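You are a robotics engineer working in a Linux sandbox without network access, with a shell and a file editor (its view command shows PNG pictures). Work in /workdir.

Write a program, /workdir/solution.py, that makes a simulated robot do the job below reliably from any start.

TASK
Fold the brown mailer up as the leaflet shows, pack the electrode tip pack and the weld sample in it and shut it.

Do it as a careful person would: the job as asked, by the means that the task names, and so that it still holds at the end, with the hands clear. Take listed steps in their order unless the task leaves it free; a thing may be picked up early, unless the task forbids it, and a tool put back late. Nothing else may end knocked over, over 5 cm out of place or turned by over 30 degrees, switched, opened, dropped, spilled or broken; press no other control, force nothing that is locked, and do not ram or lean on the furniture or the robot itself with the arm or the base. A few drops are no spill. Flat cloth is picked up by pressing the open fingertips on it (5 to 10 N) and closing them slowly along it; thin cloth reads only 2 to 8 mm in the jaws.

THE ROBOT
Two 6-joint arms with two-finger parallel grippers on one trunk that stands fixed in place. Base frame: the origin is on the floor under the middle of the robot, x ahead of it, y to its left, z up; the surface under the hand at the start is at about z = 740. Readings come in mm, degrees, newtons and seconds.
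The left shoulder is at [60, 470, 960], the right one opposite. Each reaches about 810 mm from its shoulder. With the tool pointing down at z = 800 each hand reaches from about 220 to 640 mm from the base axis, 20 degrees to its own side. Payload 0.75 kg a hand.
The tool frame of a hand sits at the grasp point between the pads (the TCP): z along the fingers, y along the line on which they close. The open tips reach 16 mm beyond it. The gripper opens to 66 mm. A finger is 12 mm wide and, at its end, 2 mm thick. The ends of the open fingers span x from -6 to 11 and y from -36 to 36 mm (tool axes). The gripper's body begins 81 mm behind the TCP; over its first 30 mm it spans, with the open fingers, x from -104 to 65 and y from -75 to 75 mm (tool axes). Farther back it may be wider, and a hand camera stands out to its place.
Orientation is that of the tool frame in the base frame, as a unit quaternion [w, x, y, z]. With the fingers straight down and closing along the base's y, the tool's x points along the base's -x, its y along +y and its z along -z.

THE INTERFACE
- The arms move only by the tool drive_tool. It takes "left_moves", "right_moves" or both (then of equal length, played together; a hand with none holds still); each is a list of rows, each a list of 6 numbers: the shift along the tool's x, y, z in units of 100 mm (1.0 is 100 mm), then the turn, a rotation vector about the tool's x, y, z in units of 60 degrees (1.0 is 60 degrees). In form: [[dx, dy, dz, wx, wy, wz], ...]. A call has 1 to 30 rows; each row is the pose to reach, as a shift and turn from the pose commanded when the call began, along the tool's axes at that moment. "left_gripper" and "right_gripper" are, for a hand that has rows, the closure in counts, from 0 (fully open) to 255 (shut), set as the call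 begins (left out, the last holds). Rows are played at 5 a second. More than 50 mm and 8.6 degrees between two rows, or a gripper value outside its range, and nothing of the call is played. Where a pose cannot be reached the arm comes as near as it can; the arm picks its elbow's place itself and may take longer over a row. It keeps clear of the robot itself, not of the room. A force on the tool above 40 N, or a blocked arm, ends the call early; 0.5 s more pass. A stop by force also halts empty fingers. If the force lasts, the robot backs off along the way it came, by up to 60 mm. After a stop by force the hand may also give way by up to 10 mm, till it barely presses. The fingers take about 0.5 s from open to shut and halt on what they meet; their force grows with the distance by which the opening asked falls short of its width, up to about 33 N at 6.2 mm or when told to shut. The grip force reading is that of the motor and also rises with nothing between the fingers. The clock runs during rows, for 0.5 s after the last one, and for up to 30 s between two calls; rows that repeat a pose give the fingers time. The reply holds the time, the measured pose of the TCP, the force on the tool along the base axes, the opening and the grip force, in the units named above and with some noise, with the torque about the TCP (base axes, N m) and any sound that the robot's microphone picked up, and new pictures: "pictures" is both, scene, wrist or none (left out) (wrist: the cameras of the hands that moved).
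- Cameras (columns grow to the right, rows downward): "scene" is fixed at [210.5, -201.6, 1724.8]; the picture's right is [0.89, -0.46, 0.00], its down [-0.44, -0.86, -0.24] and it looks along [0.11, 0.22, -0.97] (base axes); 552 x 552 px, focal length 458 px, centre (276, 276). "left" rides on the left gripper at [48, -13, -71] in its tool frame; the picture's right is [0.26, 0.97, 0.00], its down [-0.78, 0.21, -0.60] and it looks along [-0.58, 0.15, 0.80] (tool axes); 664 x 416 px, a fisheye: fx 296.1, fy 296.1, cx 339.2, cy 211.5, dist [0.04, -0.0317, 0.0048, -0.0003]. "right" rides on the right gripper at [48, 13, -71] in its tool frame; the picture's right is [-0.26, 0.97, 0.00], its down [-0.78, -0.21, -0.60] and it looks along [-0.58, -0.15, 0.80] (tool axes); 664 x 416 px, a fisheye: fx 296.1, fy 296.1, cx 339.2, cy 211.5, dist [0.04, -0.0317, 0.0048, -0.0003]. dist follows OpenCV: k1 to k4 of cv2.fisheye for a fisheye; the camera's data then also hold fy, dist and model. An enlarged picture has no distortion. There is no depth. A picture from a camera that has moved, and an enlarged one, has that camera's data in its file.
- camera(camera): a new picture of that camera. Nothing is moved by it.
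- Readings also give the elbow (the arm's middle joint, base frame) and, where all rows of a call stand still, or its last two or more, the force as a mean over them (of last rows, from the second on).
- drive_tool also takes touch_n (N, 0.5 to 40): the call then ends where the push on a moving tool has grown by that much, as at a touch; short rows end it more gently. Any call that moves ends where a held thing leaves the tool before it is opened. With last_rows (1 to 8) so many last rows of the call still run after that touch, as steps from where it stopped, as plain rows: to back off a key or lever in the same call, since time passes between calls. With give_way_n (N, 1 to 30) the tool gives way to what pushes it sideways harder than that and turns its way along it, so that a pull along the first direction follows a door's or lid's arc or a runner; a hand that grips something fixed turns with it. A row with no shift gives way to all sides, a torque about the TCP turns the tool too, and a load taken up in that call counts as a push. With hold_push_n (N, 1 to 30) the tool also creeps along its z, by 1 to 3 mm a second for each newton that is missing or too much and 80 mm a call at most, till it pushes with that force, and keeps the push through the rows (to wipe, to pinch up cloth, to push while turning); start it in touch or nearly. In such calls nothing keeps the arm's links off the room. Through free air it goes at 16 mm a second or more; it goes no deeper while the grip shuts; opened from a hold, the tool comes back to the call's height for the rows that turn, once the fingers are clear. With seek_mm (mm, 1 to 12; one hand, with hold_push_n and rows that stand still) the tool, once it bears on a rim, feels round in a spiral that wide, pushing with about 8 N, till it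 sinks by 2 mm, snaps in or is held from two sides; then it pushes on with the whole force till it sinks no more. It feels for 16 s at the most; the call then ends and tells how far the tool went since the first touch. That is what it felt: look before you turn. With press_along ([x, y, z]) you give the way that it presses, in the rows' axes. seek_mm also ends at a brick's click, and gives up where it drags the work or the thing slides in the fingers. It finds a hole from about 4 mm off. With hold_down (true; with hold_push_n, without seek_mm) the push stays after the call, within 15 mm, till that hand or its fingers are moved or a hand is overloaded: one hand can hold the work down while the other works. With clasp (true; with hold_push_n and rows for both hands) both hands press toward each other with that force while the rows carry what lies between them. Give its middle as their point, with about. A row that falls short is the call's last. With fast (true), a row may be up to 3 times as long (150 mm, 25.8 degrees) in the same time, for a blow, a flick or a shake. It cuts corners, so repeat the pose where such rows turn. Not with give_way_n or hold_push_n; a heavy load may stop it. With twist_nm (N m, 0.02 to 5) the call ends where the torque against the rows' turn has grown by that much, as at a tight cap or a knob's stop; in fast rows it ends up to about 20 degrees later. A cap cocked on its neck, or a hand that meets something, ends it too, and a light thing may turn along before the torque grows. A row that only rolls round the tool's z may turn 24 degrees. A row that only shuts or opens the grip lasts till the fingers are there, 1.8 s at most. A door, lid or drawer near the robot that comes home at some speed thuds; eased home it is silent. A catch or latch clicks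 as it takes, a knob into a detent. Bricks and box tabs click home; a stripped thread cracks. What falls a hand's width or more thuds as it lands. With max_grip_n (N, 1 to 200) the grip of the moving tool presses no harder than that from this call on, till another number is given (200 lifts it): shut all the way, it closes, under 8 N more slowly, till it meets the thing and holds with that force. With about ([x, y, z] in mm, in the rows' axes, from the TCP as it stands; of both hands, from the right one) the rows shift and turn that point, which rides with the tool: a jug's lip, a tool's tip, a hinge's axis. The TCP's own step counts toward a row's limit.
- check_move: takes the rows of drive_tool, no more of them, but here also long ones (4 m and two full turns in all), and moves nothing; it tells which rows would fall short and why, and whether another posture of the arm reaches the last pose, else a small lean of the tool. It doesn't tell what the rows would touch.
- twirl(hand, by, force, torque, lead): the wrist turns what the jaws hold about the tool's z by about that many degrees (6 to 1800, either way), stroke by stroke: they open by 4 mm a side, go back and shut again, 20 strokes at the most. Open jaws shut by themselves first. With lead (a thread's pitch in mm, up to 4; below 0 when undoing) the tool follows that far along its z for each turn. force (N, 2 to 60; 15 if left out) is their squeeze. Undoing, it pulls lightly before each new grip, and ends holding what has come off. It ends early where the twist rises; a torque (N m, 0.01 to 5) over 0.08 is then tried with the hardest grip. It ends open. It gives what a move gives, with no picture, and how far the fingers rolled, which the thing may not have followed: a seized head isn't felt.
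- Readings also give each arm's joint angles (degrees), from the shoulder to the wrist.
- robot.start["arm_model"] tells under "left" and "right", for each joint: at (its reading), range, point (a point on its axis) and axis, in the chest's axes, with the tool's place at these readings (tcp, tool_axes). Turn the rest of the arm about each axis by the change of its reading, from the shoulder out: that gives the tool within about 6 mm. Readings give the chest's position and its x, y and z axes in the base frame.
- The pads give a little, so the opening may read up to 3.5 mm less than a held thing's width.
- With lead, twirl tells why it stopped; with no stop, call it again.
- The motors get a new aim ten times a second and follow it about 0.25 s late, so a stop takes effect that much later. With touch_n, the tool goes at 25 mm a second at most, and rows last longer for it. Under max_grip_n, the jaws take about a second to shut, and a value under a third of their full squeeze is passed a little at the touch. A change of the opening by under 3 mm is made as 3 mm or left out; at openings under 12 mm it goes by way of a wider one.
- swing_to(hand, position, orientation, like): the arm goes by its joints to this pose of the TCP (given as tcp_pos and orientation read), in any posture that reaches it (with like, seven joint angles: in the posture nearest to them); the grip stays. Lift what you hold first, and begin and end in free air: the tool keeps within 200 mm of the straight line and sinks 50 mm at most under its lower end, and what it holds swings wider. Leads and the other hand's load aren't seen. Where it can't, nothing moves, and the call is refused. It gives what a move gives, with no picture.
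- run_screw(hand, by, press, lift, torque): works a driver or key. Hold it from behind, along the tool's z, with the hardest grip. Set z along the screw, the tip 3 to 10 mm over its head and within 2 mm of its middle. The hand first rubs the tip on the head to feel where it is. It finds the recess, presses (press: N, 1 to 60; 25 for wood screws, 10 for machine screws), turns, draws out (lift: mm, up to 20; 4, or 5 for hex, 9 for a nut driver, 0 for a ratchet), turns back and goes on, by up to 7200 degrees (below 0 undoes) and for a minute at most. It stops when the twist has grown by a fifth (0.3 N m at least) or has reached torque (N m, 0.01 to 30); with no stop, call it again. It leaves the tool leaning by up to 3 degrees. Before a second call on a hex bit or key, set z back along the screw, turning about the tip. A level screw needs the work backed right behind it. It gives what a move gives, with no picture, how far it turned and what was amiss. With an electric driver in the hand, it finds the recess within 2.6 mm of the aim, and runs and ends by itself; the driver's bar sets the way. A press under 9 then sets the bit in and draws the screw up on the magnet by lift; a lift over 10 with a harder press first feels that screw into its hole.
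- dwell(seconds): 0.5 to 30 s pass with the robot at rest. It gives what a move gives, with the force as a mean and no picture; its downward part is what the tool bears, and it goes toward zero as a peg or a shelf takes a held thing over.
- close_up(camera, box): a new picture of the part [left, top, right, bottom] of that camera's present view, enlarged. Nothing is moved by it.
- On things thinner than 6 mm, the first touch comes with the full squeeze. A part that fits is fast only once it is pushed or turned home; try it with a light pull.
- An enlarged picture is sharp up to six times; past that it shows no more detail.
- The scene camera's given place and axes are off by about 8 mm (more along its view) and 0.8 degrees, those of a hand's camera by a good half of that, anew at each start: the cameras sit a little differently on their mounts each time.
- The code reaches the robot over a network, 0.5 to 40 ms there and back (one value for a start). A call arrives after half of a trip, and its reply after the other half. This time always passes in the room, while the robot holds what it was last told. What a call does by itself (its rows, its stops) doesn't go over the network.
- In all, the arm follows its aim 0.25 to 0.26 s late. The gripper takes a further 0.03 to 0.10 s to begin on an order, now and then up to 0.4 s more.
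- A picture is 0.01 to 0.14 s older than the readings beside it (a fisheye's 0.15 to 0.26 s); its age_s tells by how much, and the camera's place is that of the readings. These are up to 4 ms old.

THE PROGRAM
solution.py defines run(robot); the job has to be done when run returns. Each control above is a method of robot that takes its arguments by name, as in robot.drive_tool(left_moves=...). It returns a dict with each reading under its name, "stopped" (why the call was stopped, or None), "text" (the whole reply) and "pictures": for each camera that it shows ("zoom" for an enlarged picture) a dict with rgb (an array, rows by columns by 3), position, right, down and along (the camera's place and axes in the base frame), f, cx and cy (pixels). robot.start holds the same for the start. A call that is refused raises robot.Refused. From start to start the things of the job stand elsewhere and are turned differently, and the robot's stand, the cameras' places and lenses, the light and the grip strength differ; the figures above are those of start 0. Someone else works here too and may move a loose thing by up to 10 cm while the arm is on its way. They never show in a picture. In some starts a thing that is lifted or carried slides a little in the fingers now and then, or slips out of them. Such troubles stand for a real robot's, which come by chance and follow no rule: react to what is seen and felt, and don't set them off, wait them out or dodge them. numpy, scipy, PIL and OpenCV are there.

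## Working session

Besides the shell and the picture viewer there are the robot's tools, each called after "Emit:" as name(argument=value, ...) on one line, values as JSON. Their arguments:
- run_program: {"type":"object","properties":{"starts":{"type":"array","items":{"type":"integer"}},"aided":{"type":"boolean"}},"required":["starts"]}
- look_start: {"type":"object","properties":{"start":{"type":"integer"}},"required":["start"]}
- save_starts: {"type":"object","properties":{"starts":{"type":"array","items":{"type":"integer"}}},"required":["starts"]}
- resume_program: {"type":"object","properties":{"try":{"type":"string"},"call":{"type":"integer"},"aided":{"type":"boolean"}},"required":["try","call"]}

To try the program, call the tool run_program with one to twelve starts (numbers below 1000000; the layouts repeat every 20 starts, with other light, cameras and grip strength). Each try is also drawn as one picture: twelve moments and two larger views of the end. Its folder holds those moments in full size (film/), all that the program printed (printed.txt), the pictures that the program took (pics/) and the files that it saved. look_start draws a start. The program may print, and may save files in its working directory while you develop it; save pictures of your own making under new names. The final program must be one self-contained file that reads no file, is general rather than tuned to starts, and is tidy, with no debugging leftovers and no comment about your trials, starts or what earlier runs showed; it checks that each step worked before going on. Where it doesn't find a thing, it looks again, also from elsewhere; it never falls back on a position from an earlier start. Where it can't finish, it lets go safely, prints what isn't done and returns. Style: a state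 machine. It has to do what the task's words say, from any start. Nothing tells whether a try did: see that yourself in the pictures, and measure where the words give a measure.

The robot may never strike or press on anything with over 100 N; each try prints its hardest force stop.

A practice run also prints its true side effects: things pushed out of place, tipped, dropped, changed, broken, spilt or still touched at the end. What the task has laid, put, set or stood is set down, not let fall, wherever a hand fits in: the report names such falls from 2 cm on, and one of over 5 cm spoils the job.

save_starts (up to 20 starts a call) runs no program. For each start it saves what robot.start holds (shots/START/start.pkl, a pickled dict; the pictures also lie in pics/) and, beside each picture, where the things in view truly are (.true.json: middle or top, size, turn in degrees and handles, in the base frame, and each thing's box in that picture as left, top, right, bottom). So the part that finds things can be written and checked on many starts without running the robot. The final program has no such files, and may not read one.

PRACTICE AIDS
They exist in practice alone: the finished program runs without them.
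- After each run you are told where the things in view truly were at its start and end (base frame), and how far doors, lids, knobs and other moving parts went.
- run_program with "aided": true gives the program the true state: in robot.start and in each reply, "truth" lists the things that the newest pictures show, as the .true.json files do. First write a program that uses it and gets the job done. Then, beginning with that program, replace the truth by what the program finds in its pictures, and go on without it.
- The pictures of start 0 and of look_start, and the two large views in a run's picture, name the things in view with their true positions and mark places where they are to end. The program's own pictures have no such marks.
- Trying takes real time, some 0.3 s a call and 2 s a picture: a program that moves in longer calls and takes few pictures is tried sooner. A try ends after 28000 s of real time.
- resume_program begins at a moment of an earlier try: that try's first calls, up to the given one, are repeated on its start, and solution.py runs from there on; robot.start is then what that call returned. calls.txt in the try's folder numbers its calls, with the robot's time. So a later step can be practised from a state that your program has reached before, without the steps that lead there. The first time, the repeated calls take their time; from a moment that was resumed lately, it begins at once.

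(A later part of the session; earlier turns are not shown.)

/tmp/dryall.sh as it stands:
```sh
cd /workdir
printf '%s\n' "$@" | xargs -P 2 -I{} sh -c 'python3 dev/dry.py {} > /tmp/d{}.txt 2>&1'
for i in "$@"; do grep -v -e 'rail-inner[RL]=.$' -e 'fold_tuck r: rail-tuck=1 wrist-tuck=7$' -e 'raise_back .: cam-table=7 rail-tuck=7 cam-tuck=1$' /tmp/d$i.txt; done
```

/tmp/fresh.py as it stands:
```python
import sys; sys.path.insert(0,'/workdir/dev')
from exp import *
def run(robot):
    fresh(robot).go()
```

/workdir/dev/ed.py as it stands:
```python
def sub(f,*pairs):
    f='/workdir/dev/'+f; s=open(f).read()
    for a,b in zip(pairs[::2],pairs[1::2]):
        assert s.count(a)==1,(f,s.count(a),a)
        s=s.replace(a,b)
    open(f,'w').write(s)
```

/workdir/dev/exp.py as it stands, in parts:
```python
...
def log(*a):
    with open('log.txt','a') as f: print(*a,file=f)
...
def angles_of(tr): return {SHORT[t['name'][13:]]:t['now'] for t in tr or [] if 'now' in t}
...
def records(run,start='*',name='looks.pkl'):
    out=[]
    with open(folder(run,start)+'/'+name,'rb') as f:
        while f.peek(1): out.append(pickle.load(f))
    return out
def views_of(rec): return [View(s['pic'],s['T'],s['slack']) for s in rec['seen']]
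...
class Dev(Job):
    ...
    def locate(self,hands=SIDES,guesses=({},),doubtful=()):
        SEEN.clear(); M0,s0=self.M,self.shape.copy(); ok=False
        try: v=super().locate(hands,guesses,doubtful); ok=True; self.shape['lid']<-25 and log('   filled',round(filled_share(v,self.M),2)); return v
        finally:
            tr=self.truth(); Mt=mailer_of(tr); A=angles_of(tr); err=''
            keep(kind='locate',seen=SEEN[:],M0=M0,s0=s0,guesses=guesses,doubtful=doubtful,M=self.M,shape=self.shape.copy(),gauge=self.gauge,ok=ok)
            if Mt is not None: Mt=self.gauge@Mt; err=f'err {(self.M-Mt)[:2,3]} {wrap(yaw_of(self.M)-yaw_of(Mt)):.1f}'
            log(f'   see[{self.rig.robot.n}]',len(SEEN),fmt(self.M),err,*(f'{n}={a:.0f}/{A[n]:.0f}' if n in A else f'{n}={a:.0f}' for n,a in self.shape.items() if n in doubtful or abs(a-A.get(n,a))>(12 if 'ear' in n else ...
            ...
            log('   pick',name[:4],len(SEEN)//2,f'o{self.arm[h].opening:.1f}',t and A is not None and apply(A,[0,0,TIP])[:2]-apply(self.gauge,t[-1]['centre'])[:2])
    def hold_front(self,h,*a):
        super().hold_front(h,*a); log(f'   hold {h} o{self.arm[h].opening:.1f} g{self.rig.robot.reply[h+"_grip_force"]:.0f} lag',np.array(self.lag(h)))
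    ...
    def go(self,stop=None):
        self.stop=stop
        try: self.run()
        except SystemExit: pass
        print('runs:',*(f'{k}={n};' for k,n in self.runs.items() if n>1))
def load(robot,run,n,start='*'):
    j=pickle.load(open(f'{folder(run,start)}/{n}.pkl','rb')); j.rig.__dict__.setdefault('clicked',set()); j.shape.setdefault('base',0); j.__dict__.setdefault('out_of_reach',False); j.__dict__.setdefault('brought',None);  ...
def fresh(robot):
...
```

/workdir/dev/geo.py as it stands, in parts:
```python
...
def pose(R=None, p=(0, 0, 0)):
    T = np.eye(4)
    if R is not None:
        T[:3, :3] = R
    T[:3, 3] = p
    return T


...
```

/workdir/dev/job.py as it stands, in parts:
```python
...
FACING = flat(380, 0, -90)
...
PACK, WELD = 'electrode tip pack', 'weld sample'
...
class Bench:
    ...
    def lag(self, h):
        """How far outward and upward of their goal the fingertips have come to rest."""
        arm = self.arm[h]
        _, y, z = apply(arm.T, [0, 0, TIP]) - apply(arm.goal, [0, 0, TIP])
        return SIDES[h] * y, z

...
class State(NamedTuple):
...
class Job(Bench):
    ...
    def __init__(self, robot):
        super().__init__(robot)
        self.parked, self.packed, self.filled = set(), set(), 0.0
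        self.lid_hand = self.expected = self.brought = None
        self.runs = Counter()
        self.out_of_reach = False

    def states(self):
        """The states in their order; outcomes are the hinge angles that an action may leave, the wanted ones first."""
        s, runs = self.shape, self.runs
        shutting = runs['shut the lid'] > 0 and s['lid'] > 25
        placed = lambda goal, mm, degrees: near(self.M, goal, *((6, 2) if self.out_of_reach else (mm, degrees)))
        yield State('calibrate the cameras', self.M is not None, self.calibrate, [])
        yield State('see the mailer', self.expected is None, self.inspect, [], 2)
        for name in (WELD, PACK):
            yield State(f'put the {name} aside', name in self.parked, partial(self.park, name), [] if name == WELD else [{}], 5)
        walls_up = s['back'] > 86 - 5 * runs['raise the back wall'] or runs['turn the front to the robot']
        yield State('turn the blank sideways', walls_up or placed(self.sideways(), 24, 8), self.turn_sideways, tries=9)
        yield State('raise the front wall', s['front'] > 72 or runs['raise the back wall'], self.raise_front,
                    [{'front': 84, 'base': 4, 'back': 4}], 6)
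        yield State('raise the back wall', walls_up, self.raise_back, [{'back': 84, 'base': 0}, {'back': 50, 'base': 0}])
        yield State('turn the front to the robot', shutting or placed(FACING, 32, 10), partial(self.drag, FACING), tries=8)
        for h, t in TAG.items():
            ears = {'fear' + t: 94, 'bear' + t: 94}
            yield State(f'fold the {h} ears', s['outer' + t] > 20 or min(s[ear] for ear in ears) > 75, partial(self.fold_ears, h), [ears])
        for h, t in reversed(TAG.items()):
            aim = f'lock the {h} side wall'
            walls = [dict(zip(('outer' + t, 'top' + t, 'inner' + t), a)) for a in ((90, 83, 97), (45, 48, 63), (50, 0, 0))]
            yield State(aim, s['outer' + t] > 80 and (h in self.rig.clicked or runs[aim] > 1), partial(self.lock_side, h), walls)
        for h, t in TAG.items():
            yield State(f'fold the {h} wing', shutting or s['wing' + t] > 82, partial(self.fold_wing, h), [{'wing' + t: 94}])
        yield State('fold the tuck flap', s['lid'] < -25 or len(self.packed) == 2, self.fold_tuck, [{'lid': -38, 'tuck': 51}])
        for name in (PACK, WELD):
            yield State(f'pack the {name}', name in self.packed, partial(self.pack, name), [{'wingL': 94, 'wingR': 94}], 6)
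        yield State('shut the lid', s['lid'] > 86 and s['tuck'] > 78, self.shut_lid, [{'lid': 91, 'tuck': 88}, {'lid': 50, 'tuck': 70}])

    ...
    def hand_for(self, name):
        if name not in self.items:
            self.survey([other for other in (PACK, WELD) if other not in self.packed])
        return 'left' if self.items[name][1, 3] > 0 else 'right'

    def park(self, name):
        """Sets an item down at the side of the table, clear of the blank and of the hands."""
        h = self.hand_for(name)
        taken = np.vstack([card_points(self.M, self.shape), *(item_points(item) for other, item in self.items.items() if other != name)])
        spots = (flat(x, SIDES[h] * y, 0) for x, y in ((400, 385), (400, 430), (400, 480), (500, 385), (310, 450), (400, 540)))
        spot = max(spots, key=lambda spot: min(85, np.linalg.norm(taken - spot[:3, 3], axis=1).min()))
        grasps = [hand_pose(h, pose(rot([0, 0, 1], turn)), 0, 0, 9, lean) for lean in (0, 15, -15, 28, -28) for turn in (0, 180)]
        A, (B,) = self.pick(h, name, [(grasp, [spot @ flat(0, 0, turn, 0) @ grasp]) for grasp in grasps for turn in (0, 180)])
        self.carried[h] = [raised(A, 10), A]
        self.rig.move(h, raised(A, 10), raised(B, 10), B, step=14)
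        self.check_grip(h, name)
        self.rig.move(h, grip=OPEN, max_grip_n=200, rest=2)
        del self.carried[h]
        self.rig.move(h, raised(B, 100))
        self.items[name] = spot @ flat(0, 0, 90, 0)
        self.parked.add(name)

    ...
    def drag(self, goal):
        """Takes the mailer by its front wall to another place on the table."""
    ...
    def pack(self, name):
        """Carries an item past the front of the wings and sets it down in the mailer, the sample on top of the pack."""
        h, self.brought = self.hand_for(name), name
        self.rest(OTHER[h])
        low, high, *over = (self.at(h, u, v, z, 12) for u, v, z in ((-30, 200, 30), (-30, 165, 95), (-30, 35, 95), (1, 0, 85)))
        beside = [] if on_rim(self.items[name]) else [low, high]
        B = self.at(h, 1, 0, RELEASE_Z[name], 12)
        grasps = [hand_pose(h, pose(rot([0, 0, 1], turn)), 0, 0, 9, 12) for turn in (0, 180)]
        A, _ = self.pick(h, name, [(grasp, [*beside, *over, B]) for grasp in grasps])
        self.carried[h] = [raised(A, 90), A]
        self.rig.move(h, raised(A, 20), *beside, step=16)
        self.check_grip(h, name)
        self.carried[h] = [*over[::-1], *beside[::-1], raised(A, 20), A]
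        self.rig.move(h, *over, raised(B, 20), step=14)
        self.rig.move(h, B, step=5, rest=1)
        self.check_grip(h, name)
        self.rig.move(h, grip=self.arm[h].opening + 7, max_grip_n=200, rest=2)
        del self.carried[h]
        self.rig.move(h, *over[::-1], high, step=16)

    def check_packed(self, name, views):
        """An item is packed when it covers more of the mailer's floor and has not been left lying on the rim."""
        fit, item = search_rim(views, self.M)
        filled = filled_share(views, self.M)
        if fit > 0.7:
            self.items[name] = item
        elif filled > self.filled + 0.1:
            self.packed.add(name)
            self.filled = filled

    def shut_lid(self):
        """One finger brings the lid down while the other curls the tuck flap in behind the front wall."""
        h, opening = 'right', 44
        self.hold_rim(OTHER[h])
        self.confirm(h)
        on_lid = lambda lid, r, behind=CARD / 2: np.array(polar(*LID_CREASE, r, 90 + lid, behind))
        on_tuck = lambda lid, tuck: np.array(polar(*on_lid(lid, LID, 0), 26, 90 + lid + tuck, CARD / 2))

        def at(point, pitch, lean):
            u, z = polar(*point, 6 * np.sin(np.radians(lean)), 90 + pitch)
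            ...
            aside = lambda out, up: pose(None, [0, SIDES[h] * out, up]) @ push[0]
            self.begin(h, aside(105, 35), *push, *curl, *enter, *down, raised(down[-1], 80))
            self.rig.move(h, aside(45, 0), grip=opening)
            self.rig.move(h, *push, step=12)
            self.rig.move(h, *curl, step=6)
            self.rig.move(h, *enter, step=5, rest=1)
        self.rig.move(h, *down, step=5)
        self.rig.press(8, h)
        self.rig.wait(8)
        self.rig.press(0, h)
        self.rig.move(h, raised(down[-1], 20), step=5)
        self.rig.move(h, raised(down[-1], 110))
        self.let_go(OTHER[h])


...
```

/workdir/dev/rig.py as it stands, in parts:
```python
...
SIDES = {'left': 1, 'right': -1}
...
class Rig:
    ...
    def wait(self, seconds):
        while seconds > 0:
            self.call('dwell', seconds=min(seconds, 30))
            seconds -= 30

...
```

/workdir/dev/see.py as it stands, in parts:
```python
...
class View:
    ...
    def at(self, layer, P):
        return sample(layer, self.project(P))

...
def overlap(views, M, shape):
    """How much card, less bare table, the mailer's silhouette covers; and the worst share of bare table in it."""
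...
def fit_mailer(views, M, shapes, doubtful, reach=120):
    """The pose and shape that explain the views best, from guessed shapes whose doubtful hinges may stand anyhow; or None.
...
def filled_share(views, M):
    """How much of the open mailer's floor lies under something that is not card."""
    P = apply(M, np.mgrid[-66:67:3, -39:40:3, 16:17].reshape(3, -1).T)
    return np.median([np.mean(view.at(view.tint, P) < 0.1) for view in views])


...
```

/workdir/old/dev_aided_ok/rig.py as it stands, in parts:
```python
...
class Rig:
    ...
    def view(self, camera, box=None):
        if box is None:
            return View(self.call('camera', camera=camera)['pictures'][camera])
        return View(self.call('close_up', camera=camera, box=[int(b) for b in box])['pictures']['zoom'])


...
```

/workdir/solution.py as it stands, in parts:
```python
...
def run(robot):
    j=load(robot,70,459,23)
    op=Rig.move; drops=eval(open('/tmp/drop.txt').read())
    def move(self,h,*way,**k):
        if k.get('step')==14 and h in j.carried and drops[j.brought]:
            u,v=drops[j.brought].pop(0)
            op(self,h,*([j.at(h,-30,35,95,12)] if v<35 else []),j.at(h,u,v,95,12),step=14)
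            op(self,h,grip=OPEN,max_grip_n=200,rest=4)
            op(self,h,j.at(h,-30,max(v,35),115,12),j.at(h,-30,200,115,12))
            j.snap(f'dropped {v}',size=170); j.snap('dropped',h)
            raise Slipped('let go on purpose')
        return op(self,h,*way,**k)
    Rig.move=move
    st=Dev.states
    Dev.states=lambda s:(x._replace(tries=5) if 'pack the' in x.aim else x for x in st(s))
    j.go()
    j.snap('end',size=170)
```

View /workdir/view/a.png

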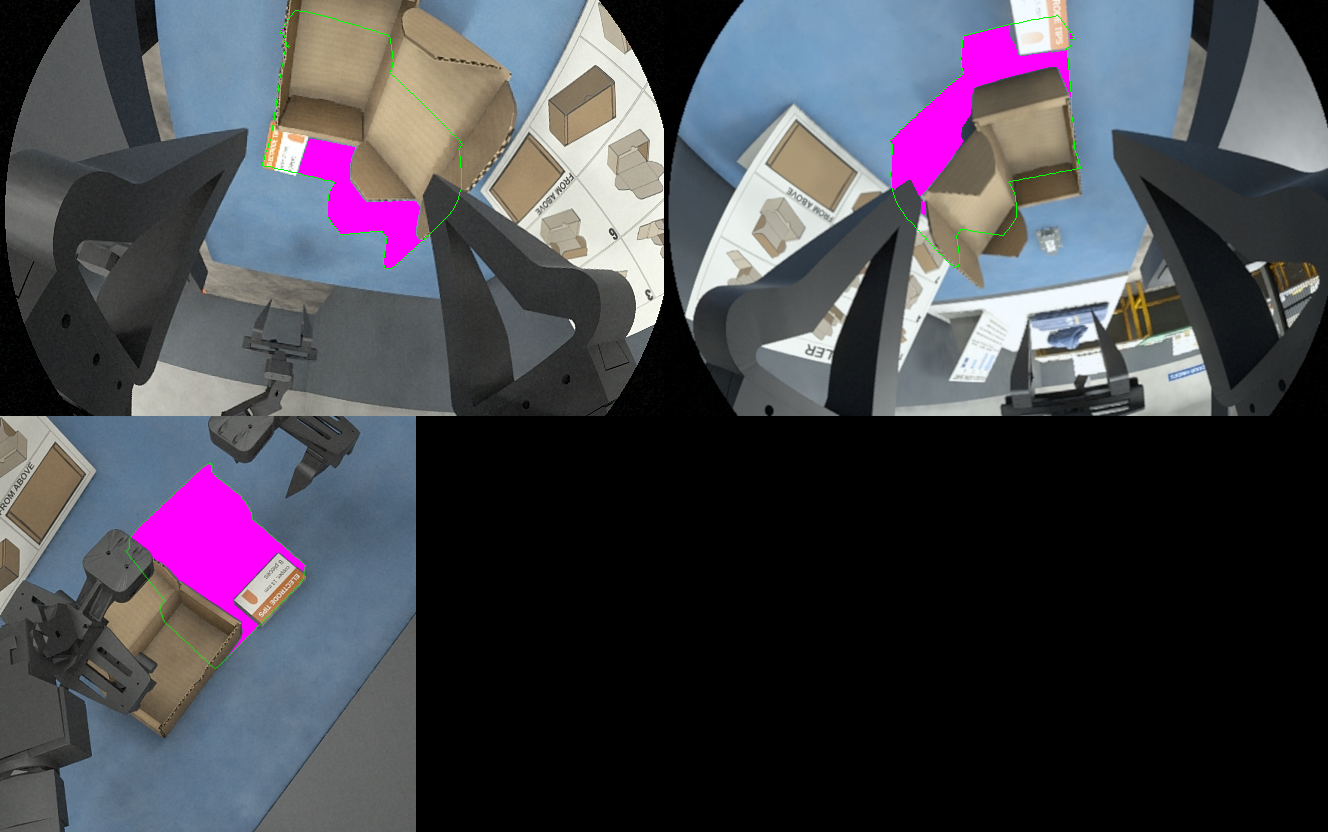

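```bash
cd /workdir; python3 - <<'E'
import sys; sys.path.insert(0,'dev')
from ed import sub
sub('see.py','''    """How much of the open mailer's floor lies under something that is not card."""''','''    """How much of the open mailer's floor is covered: no view shows the colour of card there."""''',
"return np.median([np.mean(view.at(view.tint, P) < 0.1) for view in views])","return np.mean([view.at(view.tint, P) for view in views] < np.float32(0.1), axis=0).__eq__(1).mean()")
sub('see.py',"return np.mean([view.at(view.tint, P) for view in views] < np.float32(0.1), axis=0).__eq__(1).mean()","return np.all([view.at(view.tint, P) < 0.1 for view in views], axis=0).mean()")
E
cat > /tmp/fill.py <<'E'
import sys; sys.path.insert(0,'/workdir/dev')
from exp import *
for run in (66,70,72,73,74):
  for d in sorted(glob.glob(f'/workdir/runs/{run:03d}_start*')):
    s=d.split('start')[-1]; out=[]
    for r in records(run,s):
        if r['kind']=='locate' and r['shape']['lid']<-25 and len(r['seen'])>=3:
            out.append(f'{100*filled_share(views_of(r)[-3:],r["M"]):2.0f}')
    if out: print(run,s,':',' '.join(out),end=' | ')
E
python3 /tmp/fill.py
```

```text
66 15 :  0 20 38 | 66 16 :  0 21 40 | 66 18 :  0 22 40 | 66 19 :  0 20 40 | 66 27 :  0 22 40 | 66 28 :  0 20 38 | 70 20 :  0 21 44 | 70 22 :  0 17 28 | 70 23 :  0 20 39 41 | 70 25 :  0 23 41 | 70 29 :  0 21 38 | 70 32 :  0 20 38 | 70 37 :  0 21 39 | 70 39 :  0 21 41 | 70 41 :  0 21 42 | 70 44 :  0 19 43 | 70 50 :  0 21 44 | 70 53 :  0 21 33 | 72 23 :  0  0  0  0  0  0 | 73 23 :  0  4 21 26 21 20 21 | 74 23 :  0  0  4  0 28 | 
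```

```bash
cd /workdir; sed -i 's/\[-3:\]/[-3:-1]/' /tmp/fill.py; python3 /tmp/fill.py
```

```text
66 15 :  0 20 38 | 66 16 :  0 21 41 | 66 18 :  0 22 40 | 66 19 :  0 21 41 | 66 27 :  0 23 41 | 66 28 :  0 21 40 | 70 20 :  0 21 44 | 70 22 :  0 21 42 | 70 23 :  0 20 40 41 | 70 25 :  0 24 42 | 70 29 :  0 21 38 | 70 32 :  0 20 39 | 70 37 :  0 21 40 | 70 39 :  0 21 41 | 70 41 :  0 21 42 | 70 44 :  0 21 45 | 70 50 :  0 21 44 | 70 53 :  0 22 40 | 72 23 :  0  0  0  0  0  0 | 73 23 :  0  8 21 27 21 20 21 | 74 23 :  0  0  4  0 31 | 
```

```bash
cd /workdir; python3 - <<'E'
import sys; sys.path.insert(0,'dev')
from ed import sub
sub('job.py','''        """An item is packed when it covers more of the mailer's floor and has not been left lying on the rim."""''','''        """An item is packed when the hands see more of the mailer's floor covered, and it does not lie on the rim."""''',
"filled = filled_share(views, self.M)","filled = filled_share(views[:len(SIDES)], self.M)",
"self.filled + 0.1:","self.filled + 0.09:",
"self.parked, self.packed, self.filled = set(), set(), 0.0","self.parked, self.packed, self.filled = {}, set(), 0.0",
"self.parked.add(name)","self.parked[name] = SIDES[h]",
'''        h, self.brought = self.hand_for(name), name
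''','''        try:
            h, self.brought = self.hand_for(name), name
        except Trouble:
            # A dropped item may lean on the side wall; it lies down when the mailer is drawn away.
            self.drag(pose(None, [0, -45 * self.parked[name], 0]) @ FACING)
            raise
''')
sub('exp.py',"filled_share(v,self.M)","filled_share(v[:2],self.M)","j.__dict__.setdefault('brought',None);","j.__dict__.setdefault('brought',None); j.parked=j.parked if isinstance(j.parked,dict) else {n:1 if n==WELD else -1 for n in j.parked};",".24*len",".21*len")
E
sed -i "s|            j.snap(f'dropped {v}'|            op(self,h,grip=0,rest=3); j.snap(f'dropped {v}'|; s/x._replace(tries=5)/x._replace(tries=6)/" solution.py
echo "{PACK:[(-30,105),(-22,26)],WELD:[(-30,98),(-15,17)]}" > /tmp/drop.txt; cat solution.py
```

```text
import sys; sys.path.insert(0,'/workdir/dev')
from exp import *
def run(robot):
    j=load(robot,70,459,23)
    op=Rig.move; drops=eval(open('/tmp/drop.txt').read())
    def move(self,h,*way,**k):
        if k.get('step')==14 and h in j.carried and drops[j.brought]:
            u,v=drops[j.brought].pop(0)
            op(self,h,*([j.at(h,-30,35,95,12)] if v<35 else []),j.at(h,u,v,95,12),step=14)
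            op(self,h,grip=OPEN,max_grip_n=200,rest=4)
            op(self,h,j.at(h,-30,max(v,35),115,12),j.at(h,-30,200,115,12))
            op(self,h,grip=0,rest=3); j.snap(f'dropped {v}',size=170); j.snap('dropped',h)
            raise Slipped('let go on purpose')
        return op(self,h,*way,**k)
    Rig.move=move
    st=Dev.states
    Dev.states=lambda s:(x._replace(tries=6) if 'pack the' in x.aim else x for x in st(s))
    j.go()
    j.snap('end',size=170)
```

Emit:
resume_program(try="070_start23", call=459, aided=true)

```text
start 23: the program ran to its end; ended at 1061 s after 286 calls; force stops 0; side effects: none; picture: runs/075_start23/film.png
truly, at the start (base frame, mm): brown mailer middle [336.0, -30.0, 741.0], turned -12.0 degrees; electrode tip pack middle [292.0, -233.0, 748.0], turned 71.0 degrees; brown mailer inside top [337.0, -26.0, 743.0], turned -12.0 degrees; weld sample middle [392.0, 254.0, 748.0], turned 14.0 degrees; brown mailer right front ear middle [419.0, -123.0, 741.0], turned to -0.0 degrees (shut 90.0, open 0.0); brown mailer front wall middle [321.0, -104.0, 741.0], turned to 0.0 degrees (shut 90.0, open 0.0); brown mailer lid middle [367.0, 116.0, 741.0], turned to -0.0 degrees (shut 90.0, open 0.0); brown mailer left lid wing middle [276.0, 135.0, 741.0], turned to 0.0 degrees (shut 90.0, open 0.0); brown mailer right outer wall middle [447.0, -53.0, 741.0], turned to -0.0 degrees (shut 90.0, open 0.0); brown mailer tuck flap middle [381.0, 185.0, 741.0], turned to -0.0 degrees (shut 90.0, open 0.0); brown mailer back wall middle [352.0, 44.0, 741.0], turned to -0.0 degrees (shut 90.0, open 0.0); brown mailer right wall top middle [478.0, -59.0, 741.0], turned to -0.0 degrees (shut 90.0, open 0.0); brown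 mailer left front ear middle [224.0, -82.0, 741.0], turned to -0.0 degrees (shut 90.0, open 0.0); brown mailer left back ear middle [253.0, 63.0, 741.0], turned to 0.0 degrees (shut 90.0, open 0.0); brown mailer right lid wing middle [458.0, 97.0, 741.0], turned to 0.0 degrees (shut 90.0, open 0.0); brown mailer right inner wall middle [509.0, -66.0, 741.0], turned to -0.0 degrees (shut 90.0, open 0.0)
truly, at the end (base frame, mm): brown mailer middle [383.0, -5.0, 741.0], turned -91.0 degrees; weld sample middle [370.0, 13.0, 767.0], turned 88.0 degrees; brown mailer right wall top middle [381.0, -85.0, 800.0], turned to 79.2 degrees (shut 90.0, open 0.0); brown mailer left wall top middle [384.0, 76.0, 800.0], turned to 81.3 degrees (shut 90.0, open 0.0); brown mailer right outer wall middle [381.0, -88.0, 771.0], turned to 89.6 degrees (shut 90.0, open 0.0); brown mailer left outer wall middle [384.0, 79.0, 771.0], turned to 89.6 degrees (shut 90.0, open 0.0); brown mailer right lid wing middle [379.0, -75.0, 787.0], turned to 94.4 degrees (shut 90.0, open 0.0); brown mailer left front ear middle [357.0, 76.0, 769.0], turned to 89.4 degrees (shut 90.0, open 0.0); brown mailer right inner wall middle [381.0, -81.0, 773.0], turned to 99.9 degrees (shut 90.0, open 0.0); brown mailer left lid wing middle [381.0, 66.0, 787.0], turned to 93.9 degrees (shut 90.0, open 0.0); brown mailer left inner wall middle [384.0, 72.0, 772.0], turned to 97.9 degrees (shut 90.0, open 0.0); brown mailer lid middle [384.0, -5.0, 808.0], turned to 78.5 degrees (shut 90.0, open 0.0); brown mailer tuck flap middle [339.0, -4.0, 790.0], turned to 99.2 degrees (shut 90.0, open 0.0); brown mailer front wall middle [336.0, -4.0, 770.0], turned to 89.4 degrees (shut 90.0, open 0.0); brown mailer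 back wall middle [429.0, -5.0, 771.0], turned to 90.9 degrees (shut 90.0, open 0.0); leaflet middle [719.0, 133.0, 873.0], turned -81.0 degrees
truly, parts that move: brown mailer right front ear turns from 90 (shut) to 0 (open) degrees: -0 at the start, -0 to 89.4 on the way, 89.4 at the end; brown mailer front wall turns from 90 (shut) to 0 (open) degrees: 0 at the start, 0 to 90.1 on the way, 89.4 at the end; brown mailer lid turns from 90 (shut) to 0 (open) degrees: -0 at the start, -37.8 to 79.1 on the way, 78.5 at the end; brown mailer left lid wing turns from 90 (shut) to 0 (open) degrees: 0 at the start, 0 to 95.2 on the way, 93.9 at the end; brown mailer right outer wall turns from 90 (shut) to 0 (open) degrees: -0 at the start, -0 to 89.6 on the way, 89.6 at the end; brown mailer tuck flap turns from 90 (shut) to 0 (open) degrees: -0 at the start, -0 to 112 on the way, 99.2 at the end; brown mailer back wall turns from 90 (shut) to 0 (open) degrees: -0 at the start, -0 to 91 on the way, 90.9 at the end; brown mailer right wall top turns from 90 (shut) to 0 (open) degrees: -0 at the start, -0 to 79.2 on the way, 79.2 at the end
pack the electrode tip pack
trying to pack the electrode tip pack: let go on purpose
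see the mailer
pack the electrode tip pack
trying to pack the electrode tip pack: the electrode tip pack or the weld sample was not found
see the mailer
turn the front to the robot
see the mailer
pack the electrode tip pack
trying to pack the electrode tip pack: let go on purpose
see the mailer
pack the weld sample
trying to pack the weld sample: let go on purpose
see the mailer
pack the weld sample
trying to pack the weld sample: the weld sample was not found
see the mailer
turn the front to the robot
see the mailer
pack the weld sample
trying to pack the weld sample: let go on purpose
see the mailer
shut the lid
see the mailer
done: the mailer is folded, packed and shut
runs: turn the front to the robot=3; pack the electrode tip pack=3; pack the weld sample=3;
```

View /workdir/view/a.png

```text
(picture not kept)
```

```bash
cd /workdir; d=$(ls -d runs/* | tail -1); grep -v "dropped" $d/log.txt | cut -c1-130
```

```text
[459 0s] pack the electrode tip pack
   pick elec 1 o49.6 [-0.5 -1.7]
   TROUBLE 475 let go on purpose
   filled 0.0
   see[487] 3 (381,5,-91) err [-0.3 -0. ] -0.2 wingR=95/94 wingL=97/95
[487 753s] pack the electrode tip pack
   survey weld (400,385,90) err [-0.6 -0.5] -0
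   TROUBLE 516 the electrode tip pack or the weld sample was not found
   filled 0.0
   see[528] 3 (381,45,-90) err [-0.1 -0.3] 0.3 wingR=95/94 wingL=97/95
[528 798s] turn the front to the robot
   filled 0.0
   see[544] 3 (381,-1,-90) err [-0.2 -0.8] -0.4
[544 817s] pack the electrode tip pack
   survey weld (400,387,90) err [-0.6  1.3] -0 elec (353,-140,90) err [ 0.1 -8.9] -0
   pick elec 1 o49.6 [-1.2 -3.6]
   TROUBLE 574 let go on purpose
   filled 0.15
   see[586] 3 (381,-1,-90) err [-0.2 -0.5] -0.5 wingR=95/94 wingL=97/95
[586 864s] pack the weld sample
   pick weld 1 o23.5 [-0.6 -5.5]
   TROUBLE 602 let go on purpose
   filled 0.17
   see[614] 3 (381,-1,-90) err [-0.3 -0.8] -0.3 wingR=95/94 wingL=97/95
[614 898s] pack the weld sample
   survey
   TROUBLE 643 the weld sample was not found
   filled 0.16
   see[655] 3 (379,-45,-90) err [-0.7 -0. ] -0.0 wingR=95/94 wingL=97/95
[655 942s] turn the front to the robot
   filled 0.16
   see[671] 3 (380,-1,-91) err [-0.2 -0.3] -0.1
[671 962s] pack the weld sample
   survey weld (342,138,90) err [-1.8  2.4] 1
   pick weld 1 o23.5 [-1.8  2.2]
   TROUBLE 701 let go on purpose
   filled 0.41
   see[713] 3 (380,-2,-90) err [-0.5 -0. ] 0.3 wingR=95/94 wingL=97/95
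[713 1008s] shut the lid
   filled 0.46
   see[720] 2 (380,-2,-90) err [-0.4 -0.1] 0.4
   see[742] 3 (381,-2,-90) err [-0.7 -0.1] 0.1 lid=91/78 tuck=88/99
[745] end fearL=89 front=89 innerL=98 innerR=100 lid=78 outerL=90 outerR=90 topL=81 topR=79 tuck=99 wingL=94 wingR=94
```

```bash
cd /workdir; cat > /tmp/lid.py <<'E'
import sys; sys.path.insert(0,'/workdir/dev')
from exp import *
from multiprocessing import Pool
def one(a):
    run,s=a; out=[]
    for r in records(run,s):
        if r['kind']=='locate' and 'lid' in r['doubtful'] and r['guesses'][0].get('lid')==91:
            vs=views_of(r)[-3:]; A=angles_of(sum((x['truth'] or [] for x in r['seen']),[]))
            res=[]
            for g in ({'lid':91,'tuck':88},{'lid':78,'tuck':98}):
                f=fit_mailer(vs,r['M0'],[r['s0']|g],r['doubtful'])
                res.append(f and f"{f[1]['lid']:.0f}/{f[1]['tuck']:.0f} g{overlap(vs,*f)[0]:.0f}")
            out.append(f"{run} {s} true {A.get('lid')} {res}")
    return out
jobs=[(run,d.split('start')[-1]) for run in (75,74,70,66) for d in sorted(glob.glob(f'/workdir/runs/{run:03d}_start*'))]
with Pool(4) as p:
    for o in p.map(one,jobs):
        for l in o: print(l)
E
python3 /tmp/lid.py
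```

```text
75 23 true 78.5 ['91/88 g43713', '79/96 g43784']
74 23 true 79.5 ['80/90 g44045', '80/99 g44058']
74 23 true 91.5 ['90/88 g43977', '90/98 g43979']
70 20 true 91.5 ['91/88 g42208', '88/98 g42216']
70 22 true 91.5 ['91/88 g40833', '88/98 g40824']
70 23 true 91.5 ['91/88 g43629', '88/98 g43630']
70 25 true 91.5 ['91/88 g43615', '82/99 g43606']
70 29 true 91.5 ['91/88 g43390', '88/98 g43390']
70 32 true 91.5 ['91/88 g43553', '88/98 g43571']
70 37 true 91.5 ['91/88 g43965', '88/98 g43980']
70 39 true 91.5 ['91/88 g41721', '88/98 g41725']
70 41 true 91.5 ['91/88 g43586', '82/99 g43577']
70 44 true 91.5 ['91/88 g40637', '87/98 g40637']
70 50 true 91.5 ['91/88 g42801', '87/98 g42800']
70 53 true 91.5 ['91/88 g39365', '89/98 g39362']
66 15 true 91.5 ['91/88 g42870', '88/98 g42871']
66 16 true 91.5 ['90/88 g43618', '88/98 g43631']
66 18 true 91.5 ['91/88 g43483', '88/98 g43480']
66 19 true 91.5 ['91/88 g40212', '87/98 g40226']
66 27 true 91.5 ['91/88 g42513', '82/99 g42510']
66 28 true 91.5 ['91/88 g43804', '88/98 g43805']
```

```bash
cd /workdir; python3 - <<'E'
import sys; sys.path.insert(0,'dev')
from ed import sub
sub('job.py','''        self.rig.wait(8)
''','''        self.rig.wait(8)
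        self.lid_down = self.lag(h)[1] < 7
''',
'''        """One finger brings the lid down while the other curls the tuck flap in behind the front wall."""''','''        """One finger brings the lid down and feels that it is home, while the other curls the tuck flap in behind the front wall."""''',
"self.out_of_reach = False\n\n    def states","self.out_of_reach = self.lid_down = False\n\n    def states",
'''        yield State('shut the lid', s['lid'] > 86 and s['tuck'] > 78, self.shut_lid, [{'lid': 91, 'tuck': 88}, {'lid': 50, 'tuck': 70}])''',
'''        shut = self.lid_down and s['lid'] > 86 and s['tuck'] > 78
        yield State('shut the lid', shut, self.shut_lid, [{'lid': 91, 'tuck': 88}, {'lid': 50, 'tuck': 70}])''')
sub('exp.py',"j.__dict__.setdefault('brought',None);","j.__dict__.setdefault('brought',None); j.__dict__.setdefault('lid_down',False);",
"    def hold_front(self,h,*a):","""    def lag(self,h):
        r=super().lag(h)
        if self.runs['shut the lid']: log('   lag',h,np.array(r))
        return r
    def hold_front(self,h,*a):""")
E
cat > solution.py <<'E'
import sys; sys.path.insert(0,'/workdir/dev')
from exp import *
def run(robot):
    j=load(robot,*eval(open('/tmp/res.txt').read()))
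    j.go()
E
echo "75,713,23" > /tmp/res.txt
```

```text
(no output)
```

Emit:
resume_program(try="075_start23", call=713, aided=true)

```text
start 23: the program ran to its end; ended at 1177 s after 109 calls; force stops 0; side effects: none; picture: runs/076_start23/film.png
truly, at the start (base frame, mm): brown mailer middle [336.0, -30.0, 741.0], turned -12.0 degrees; electrode tip pack middle [292.0, -233.0, 748.0], turned 71.0 degrees; brown mailer inside top [337.0, -26.0, 743.0], turned -12.0 degrees; weld sample middle [392.0, 254.0, 748.0], turned 14.0 degrees; brown mailer right front ear middle [419.0, -123.0, 741.0], turned to -0.0 degrees (shut 90.0, open 0.0); brown mailer front wall middle [321.0, -104.0, 741.0], turned to 0.0 degrees (shut 90.0, open 0.0); brown mailer lid middle [367.0, 116.0, 741.0], turned to -0.0 degrees (shut 90.0, open 0.0); brown mailer left lid wing middle [276.0, 135.0, 741.0], turned to 0.0 degrees (shut 90.0, open 0.0); brown mailer right outer wall middle [447.0, -53.0, 741.0], turned to -0.0 degrees (shut 90.0, open 0.0); brown mailer tuck flap middle [381.0, 185.0, 741.0], turned to -0.0 degrees (shut 90.0, open 0.0); brown mailer back wall middle [352.0, 44.0, 741.0], turned to -0.0 degrees (shut 90.0, open 0.0); brown mailer right wall top middle [478.0, -59.0, 741.0], turned to -0.0 degrees (shut 90.0, open 0.0); brown mailer left front ear middle [224.0, -82.0, 741.0], turned to -0.0 degrees (shut 90.0, open 0.0); brown mailer left back ear middle [253.0, 63.0, 741.0], turned to 0.0 degrees (shut 90.0, open 0.0); brown mailer right lid wing middle [458.0, 97.0, 741.0], turned to 0.0 degrees (shut 90.0, open 0.0); brown mailer right inner wall middle [509.0, -66.0, 741.0], turned to -0.0 degrees (shut 90.0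, open 0.0)
truly, at the end (base frame, mm): weld sample middle [370.0, 13.0, 767.0], turned 88.0 degrees; brown mailer right wall top middle [381.0, -86.0, 800.0], turned to 79.3 degrees (shut 90.0, open 0.0); brown mailer left wall top middle [385.0, 74.0, 800.0], turned to 81.9 degrees (shut 90.0, open 0.0); brown mailer right outer wall middle [381.0, -90.0, 771.0], turned to 89.6 degrees (shut 90.0, open 0.0); brown mailer right lid wing middle [379.0, -76.0, 785.0], turned to 94.3 degrees (shut 90.0, open 0.0); brown mailer left outer wall middle [385.0, 77.0, 771.0], turned to 89.6 degrees (shut 90.0, open 0.0); brown mailer right inner wall middle [381.0, -82.0, 773.0], turned to 99.9 degrees (shut 90.0, open 0.0); brown mailer left lid wing middle [383.0, 65.0, 785.0], turned to 91.7 degrees (shut 90.0, open 0.0); brown mailer left inner wall middle [384.0, 70.0, 772.0], turned to 97.3 degrees (shut 90.0, open 0.0); brown mailer lid middle [383.0, -6.0, 805.0], turned to 81.6 degrees (shut 90.0, open 0.0); brown mailer tuck flap middle [339.0, -5.0, 786.0], turned to 97.1 degrees (shut 90.0, open 0.0); brown mailer front wall middle [336.0, -5.0, 770.0], turned to 89.4 degrees (shut 90.0, open 0.0); brown mailer back wall middle [429.0, -7.0, 771.0], turned to 91.0 degrees (shut 90.0, open 0.0); leaflet middle [719.0, 133.0, 873.0], turned -81.0 degrees
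truly, parts that move: brown mailer right front ear turns from 90 (shut) to 0 (open) degrees: -0 at the start, -0 to 89.4 on the way, 89.4 at the end; brown mailer front wall turns from 90 (shut) to 0 (open) degrees: 0 at the start, 0 to 90.1 on the way, 89.4 at the end; brown mailer lid turns from 90 (shut) to 0 (open) degrees: -0 at the start, -37.8 to 82.2 on the way, 81.6 at the end; brown mailer left lid wing turns from 90 (shut) to 0 (open) degrees: 0 at the start, 0 to 95.2 on the way, 91.7 at the end; brown mailer right outer wall turns from 90 (shut) to 0 (open) degrees: -0 at the start, -0 to 89.6 on the way, 89.6 at the end; brown mailer tuck flap turns from 90 (shut) to 0 (open) degrees: -0 at the start, -0 to 110.8 on the way, 97.1 at the end; brown mailer back wall turns from 90 (shut) to 0 (open) degrees: -0 at the start, -0 to 91.3 on the way, 91 at the end; brown mailer right wall top turns from 90 (shut) to 0 (open) degrees: -0 at the start, -0 to 79.3 on the way, 79.3 at the end
shut the lid
see the mailer
shut the lid
see the mailer
shut the lid
see the mailer
shut the lid
see the mailer
not done: could not shut the lid, nor do what comes after it
runs: turn the front to the robot=3; pack the electrode tip pack=3; pack the weld sample=3; shut the lid=4;
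```

```bash
cd /workdir; d=$(ls -d runs/* | tail -1); cut -c1-130 $d/log.txt
```

```text
[713 0s] shut the lid
   lag left [-0.5 -0.3]
   filled 0.47
   see[720] 2 (380,-2,-90) err [-0.4 -0.2] 0.4
   lag right [-1.2 11.6]
   see[742] 3 (380,-2,-91) err [-0.3 -0.8] -0.0 lid=79/78 tuck=94/99
[742 1056s] shut the lid
   lag left [-0.3  0. ]
   see[749] 2 (380,-2,-91) err [-0.3 -0.4] -0.0
   lag right [-0.6 11.4]
   see[768] 3 (380,-2,-91) err [-0.6 -0.7] -0.2 lid=79/79 tuck=93/99
[768 1094s] shut the lid
   lag left [-0.7  0. ]
   see[775] 2 (380,-2,-91) err [-0.7 -0.1] -0.1 tuck=93/99
   lag right [-2.4  9.3]
   see[794] 3 (380,-3,-91) err [-0.  -0.2] -0.5 lid=91/82 tuck=88/97
[794 1134s] shut the lid
   lag left [-1.   0.1]
   see[801] 2 (380,-2,-91) err [0.  0.2] -0.5 lid=91/82 tuck=88/97
   lag right [-2.3  9.3]
   see[820] 3 (381,-3,-91) err [-0.7 -0.5] -0.5 lid=91/82 tuck=88/97
```

```bash
cd /workdir; cp /tmp/fresh.py solution.py; timeout 550 bash /tmp/dryall.sh 0 1 2>&1 | tail -8 | cut -c1-300; cat /tmp/lg.sh
```

```text
0 868s ! again pack the weld sample ! again pack the weld sample ! again pack the weld sample ! again pack the weld sample ! again pack the weld sample not done: could not pack the weld sample, nor do what comes after it
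   raise_back r: cam-table=7 rail-tuck=2 cam-tuck=2
   drag l: d405-lid=2 d405-tuck=1 d405-wingR=7 wrist-lid=4 wrist-tuck=1 rail-wingR=2 rail-lid=3 rail-tuck=7
   fold_tuck r: rail-tuck=1 rail-lid=6 wrist-tuck=6
1 888s ! again pack the weld sample ! again pack the weld sample ! again pack the weld sample ! again pack the weld sample ! again pack the weld sample not done: could not pack the weld sample, nor do what comes after it
   raise_back l: cam-table=7 rail-tuck=2 cam-tuck=2
   drag r: d405-lid=2 d405-tuck=1 d405-wingL=7 wrist-lid=4 wrist-tuck=1 rail-wingL=2 rail-lid=3 rail-tuck=7
   fold_tuck r: rail-tuck=1 rail-lid=6 wrist-tuck=6
# compact view of logs: lg.sh run start...
r=$(printf %03d $1); shift
for s in "$@"; do echo "== $s"; grep -v -e '^   flat' -e '^   hold' -e 'stops so' /workdir/runs/${r}_start$s/log.txt | sed -E 's/ the / /g; s/ +/ /g; s/\[ /[/g; s/ \]/]/g' | cut -c1-170 | awk '/^\[/{printf "\n"} {printf "%s",$0}' ; echo; done
```

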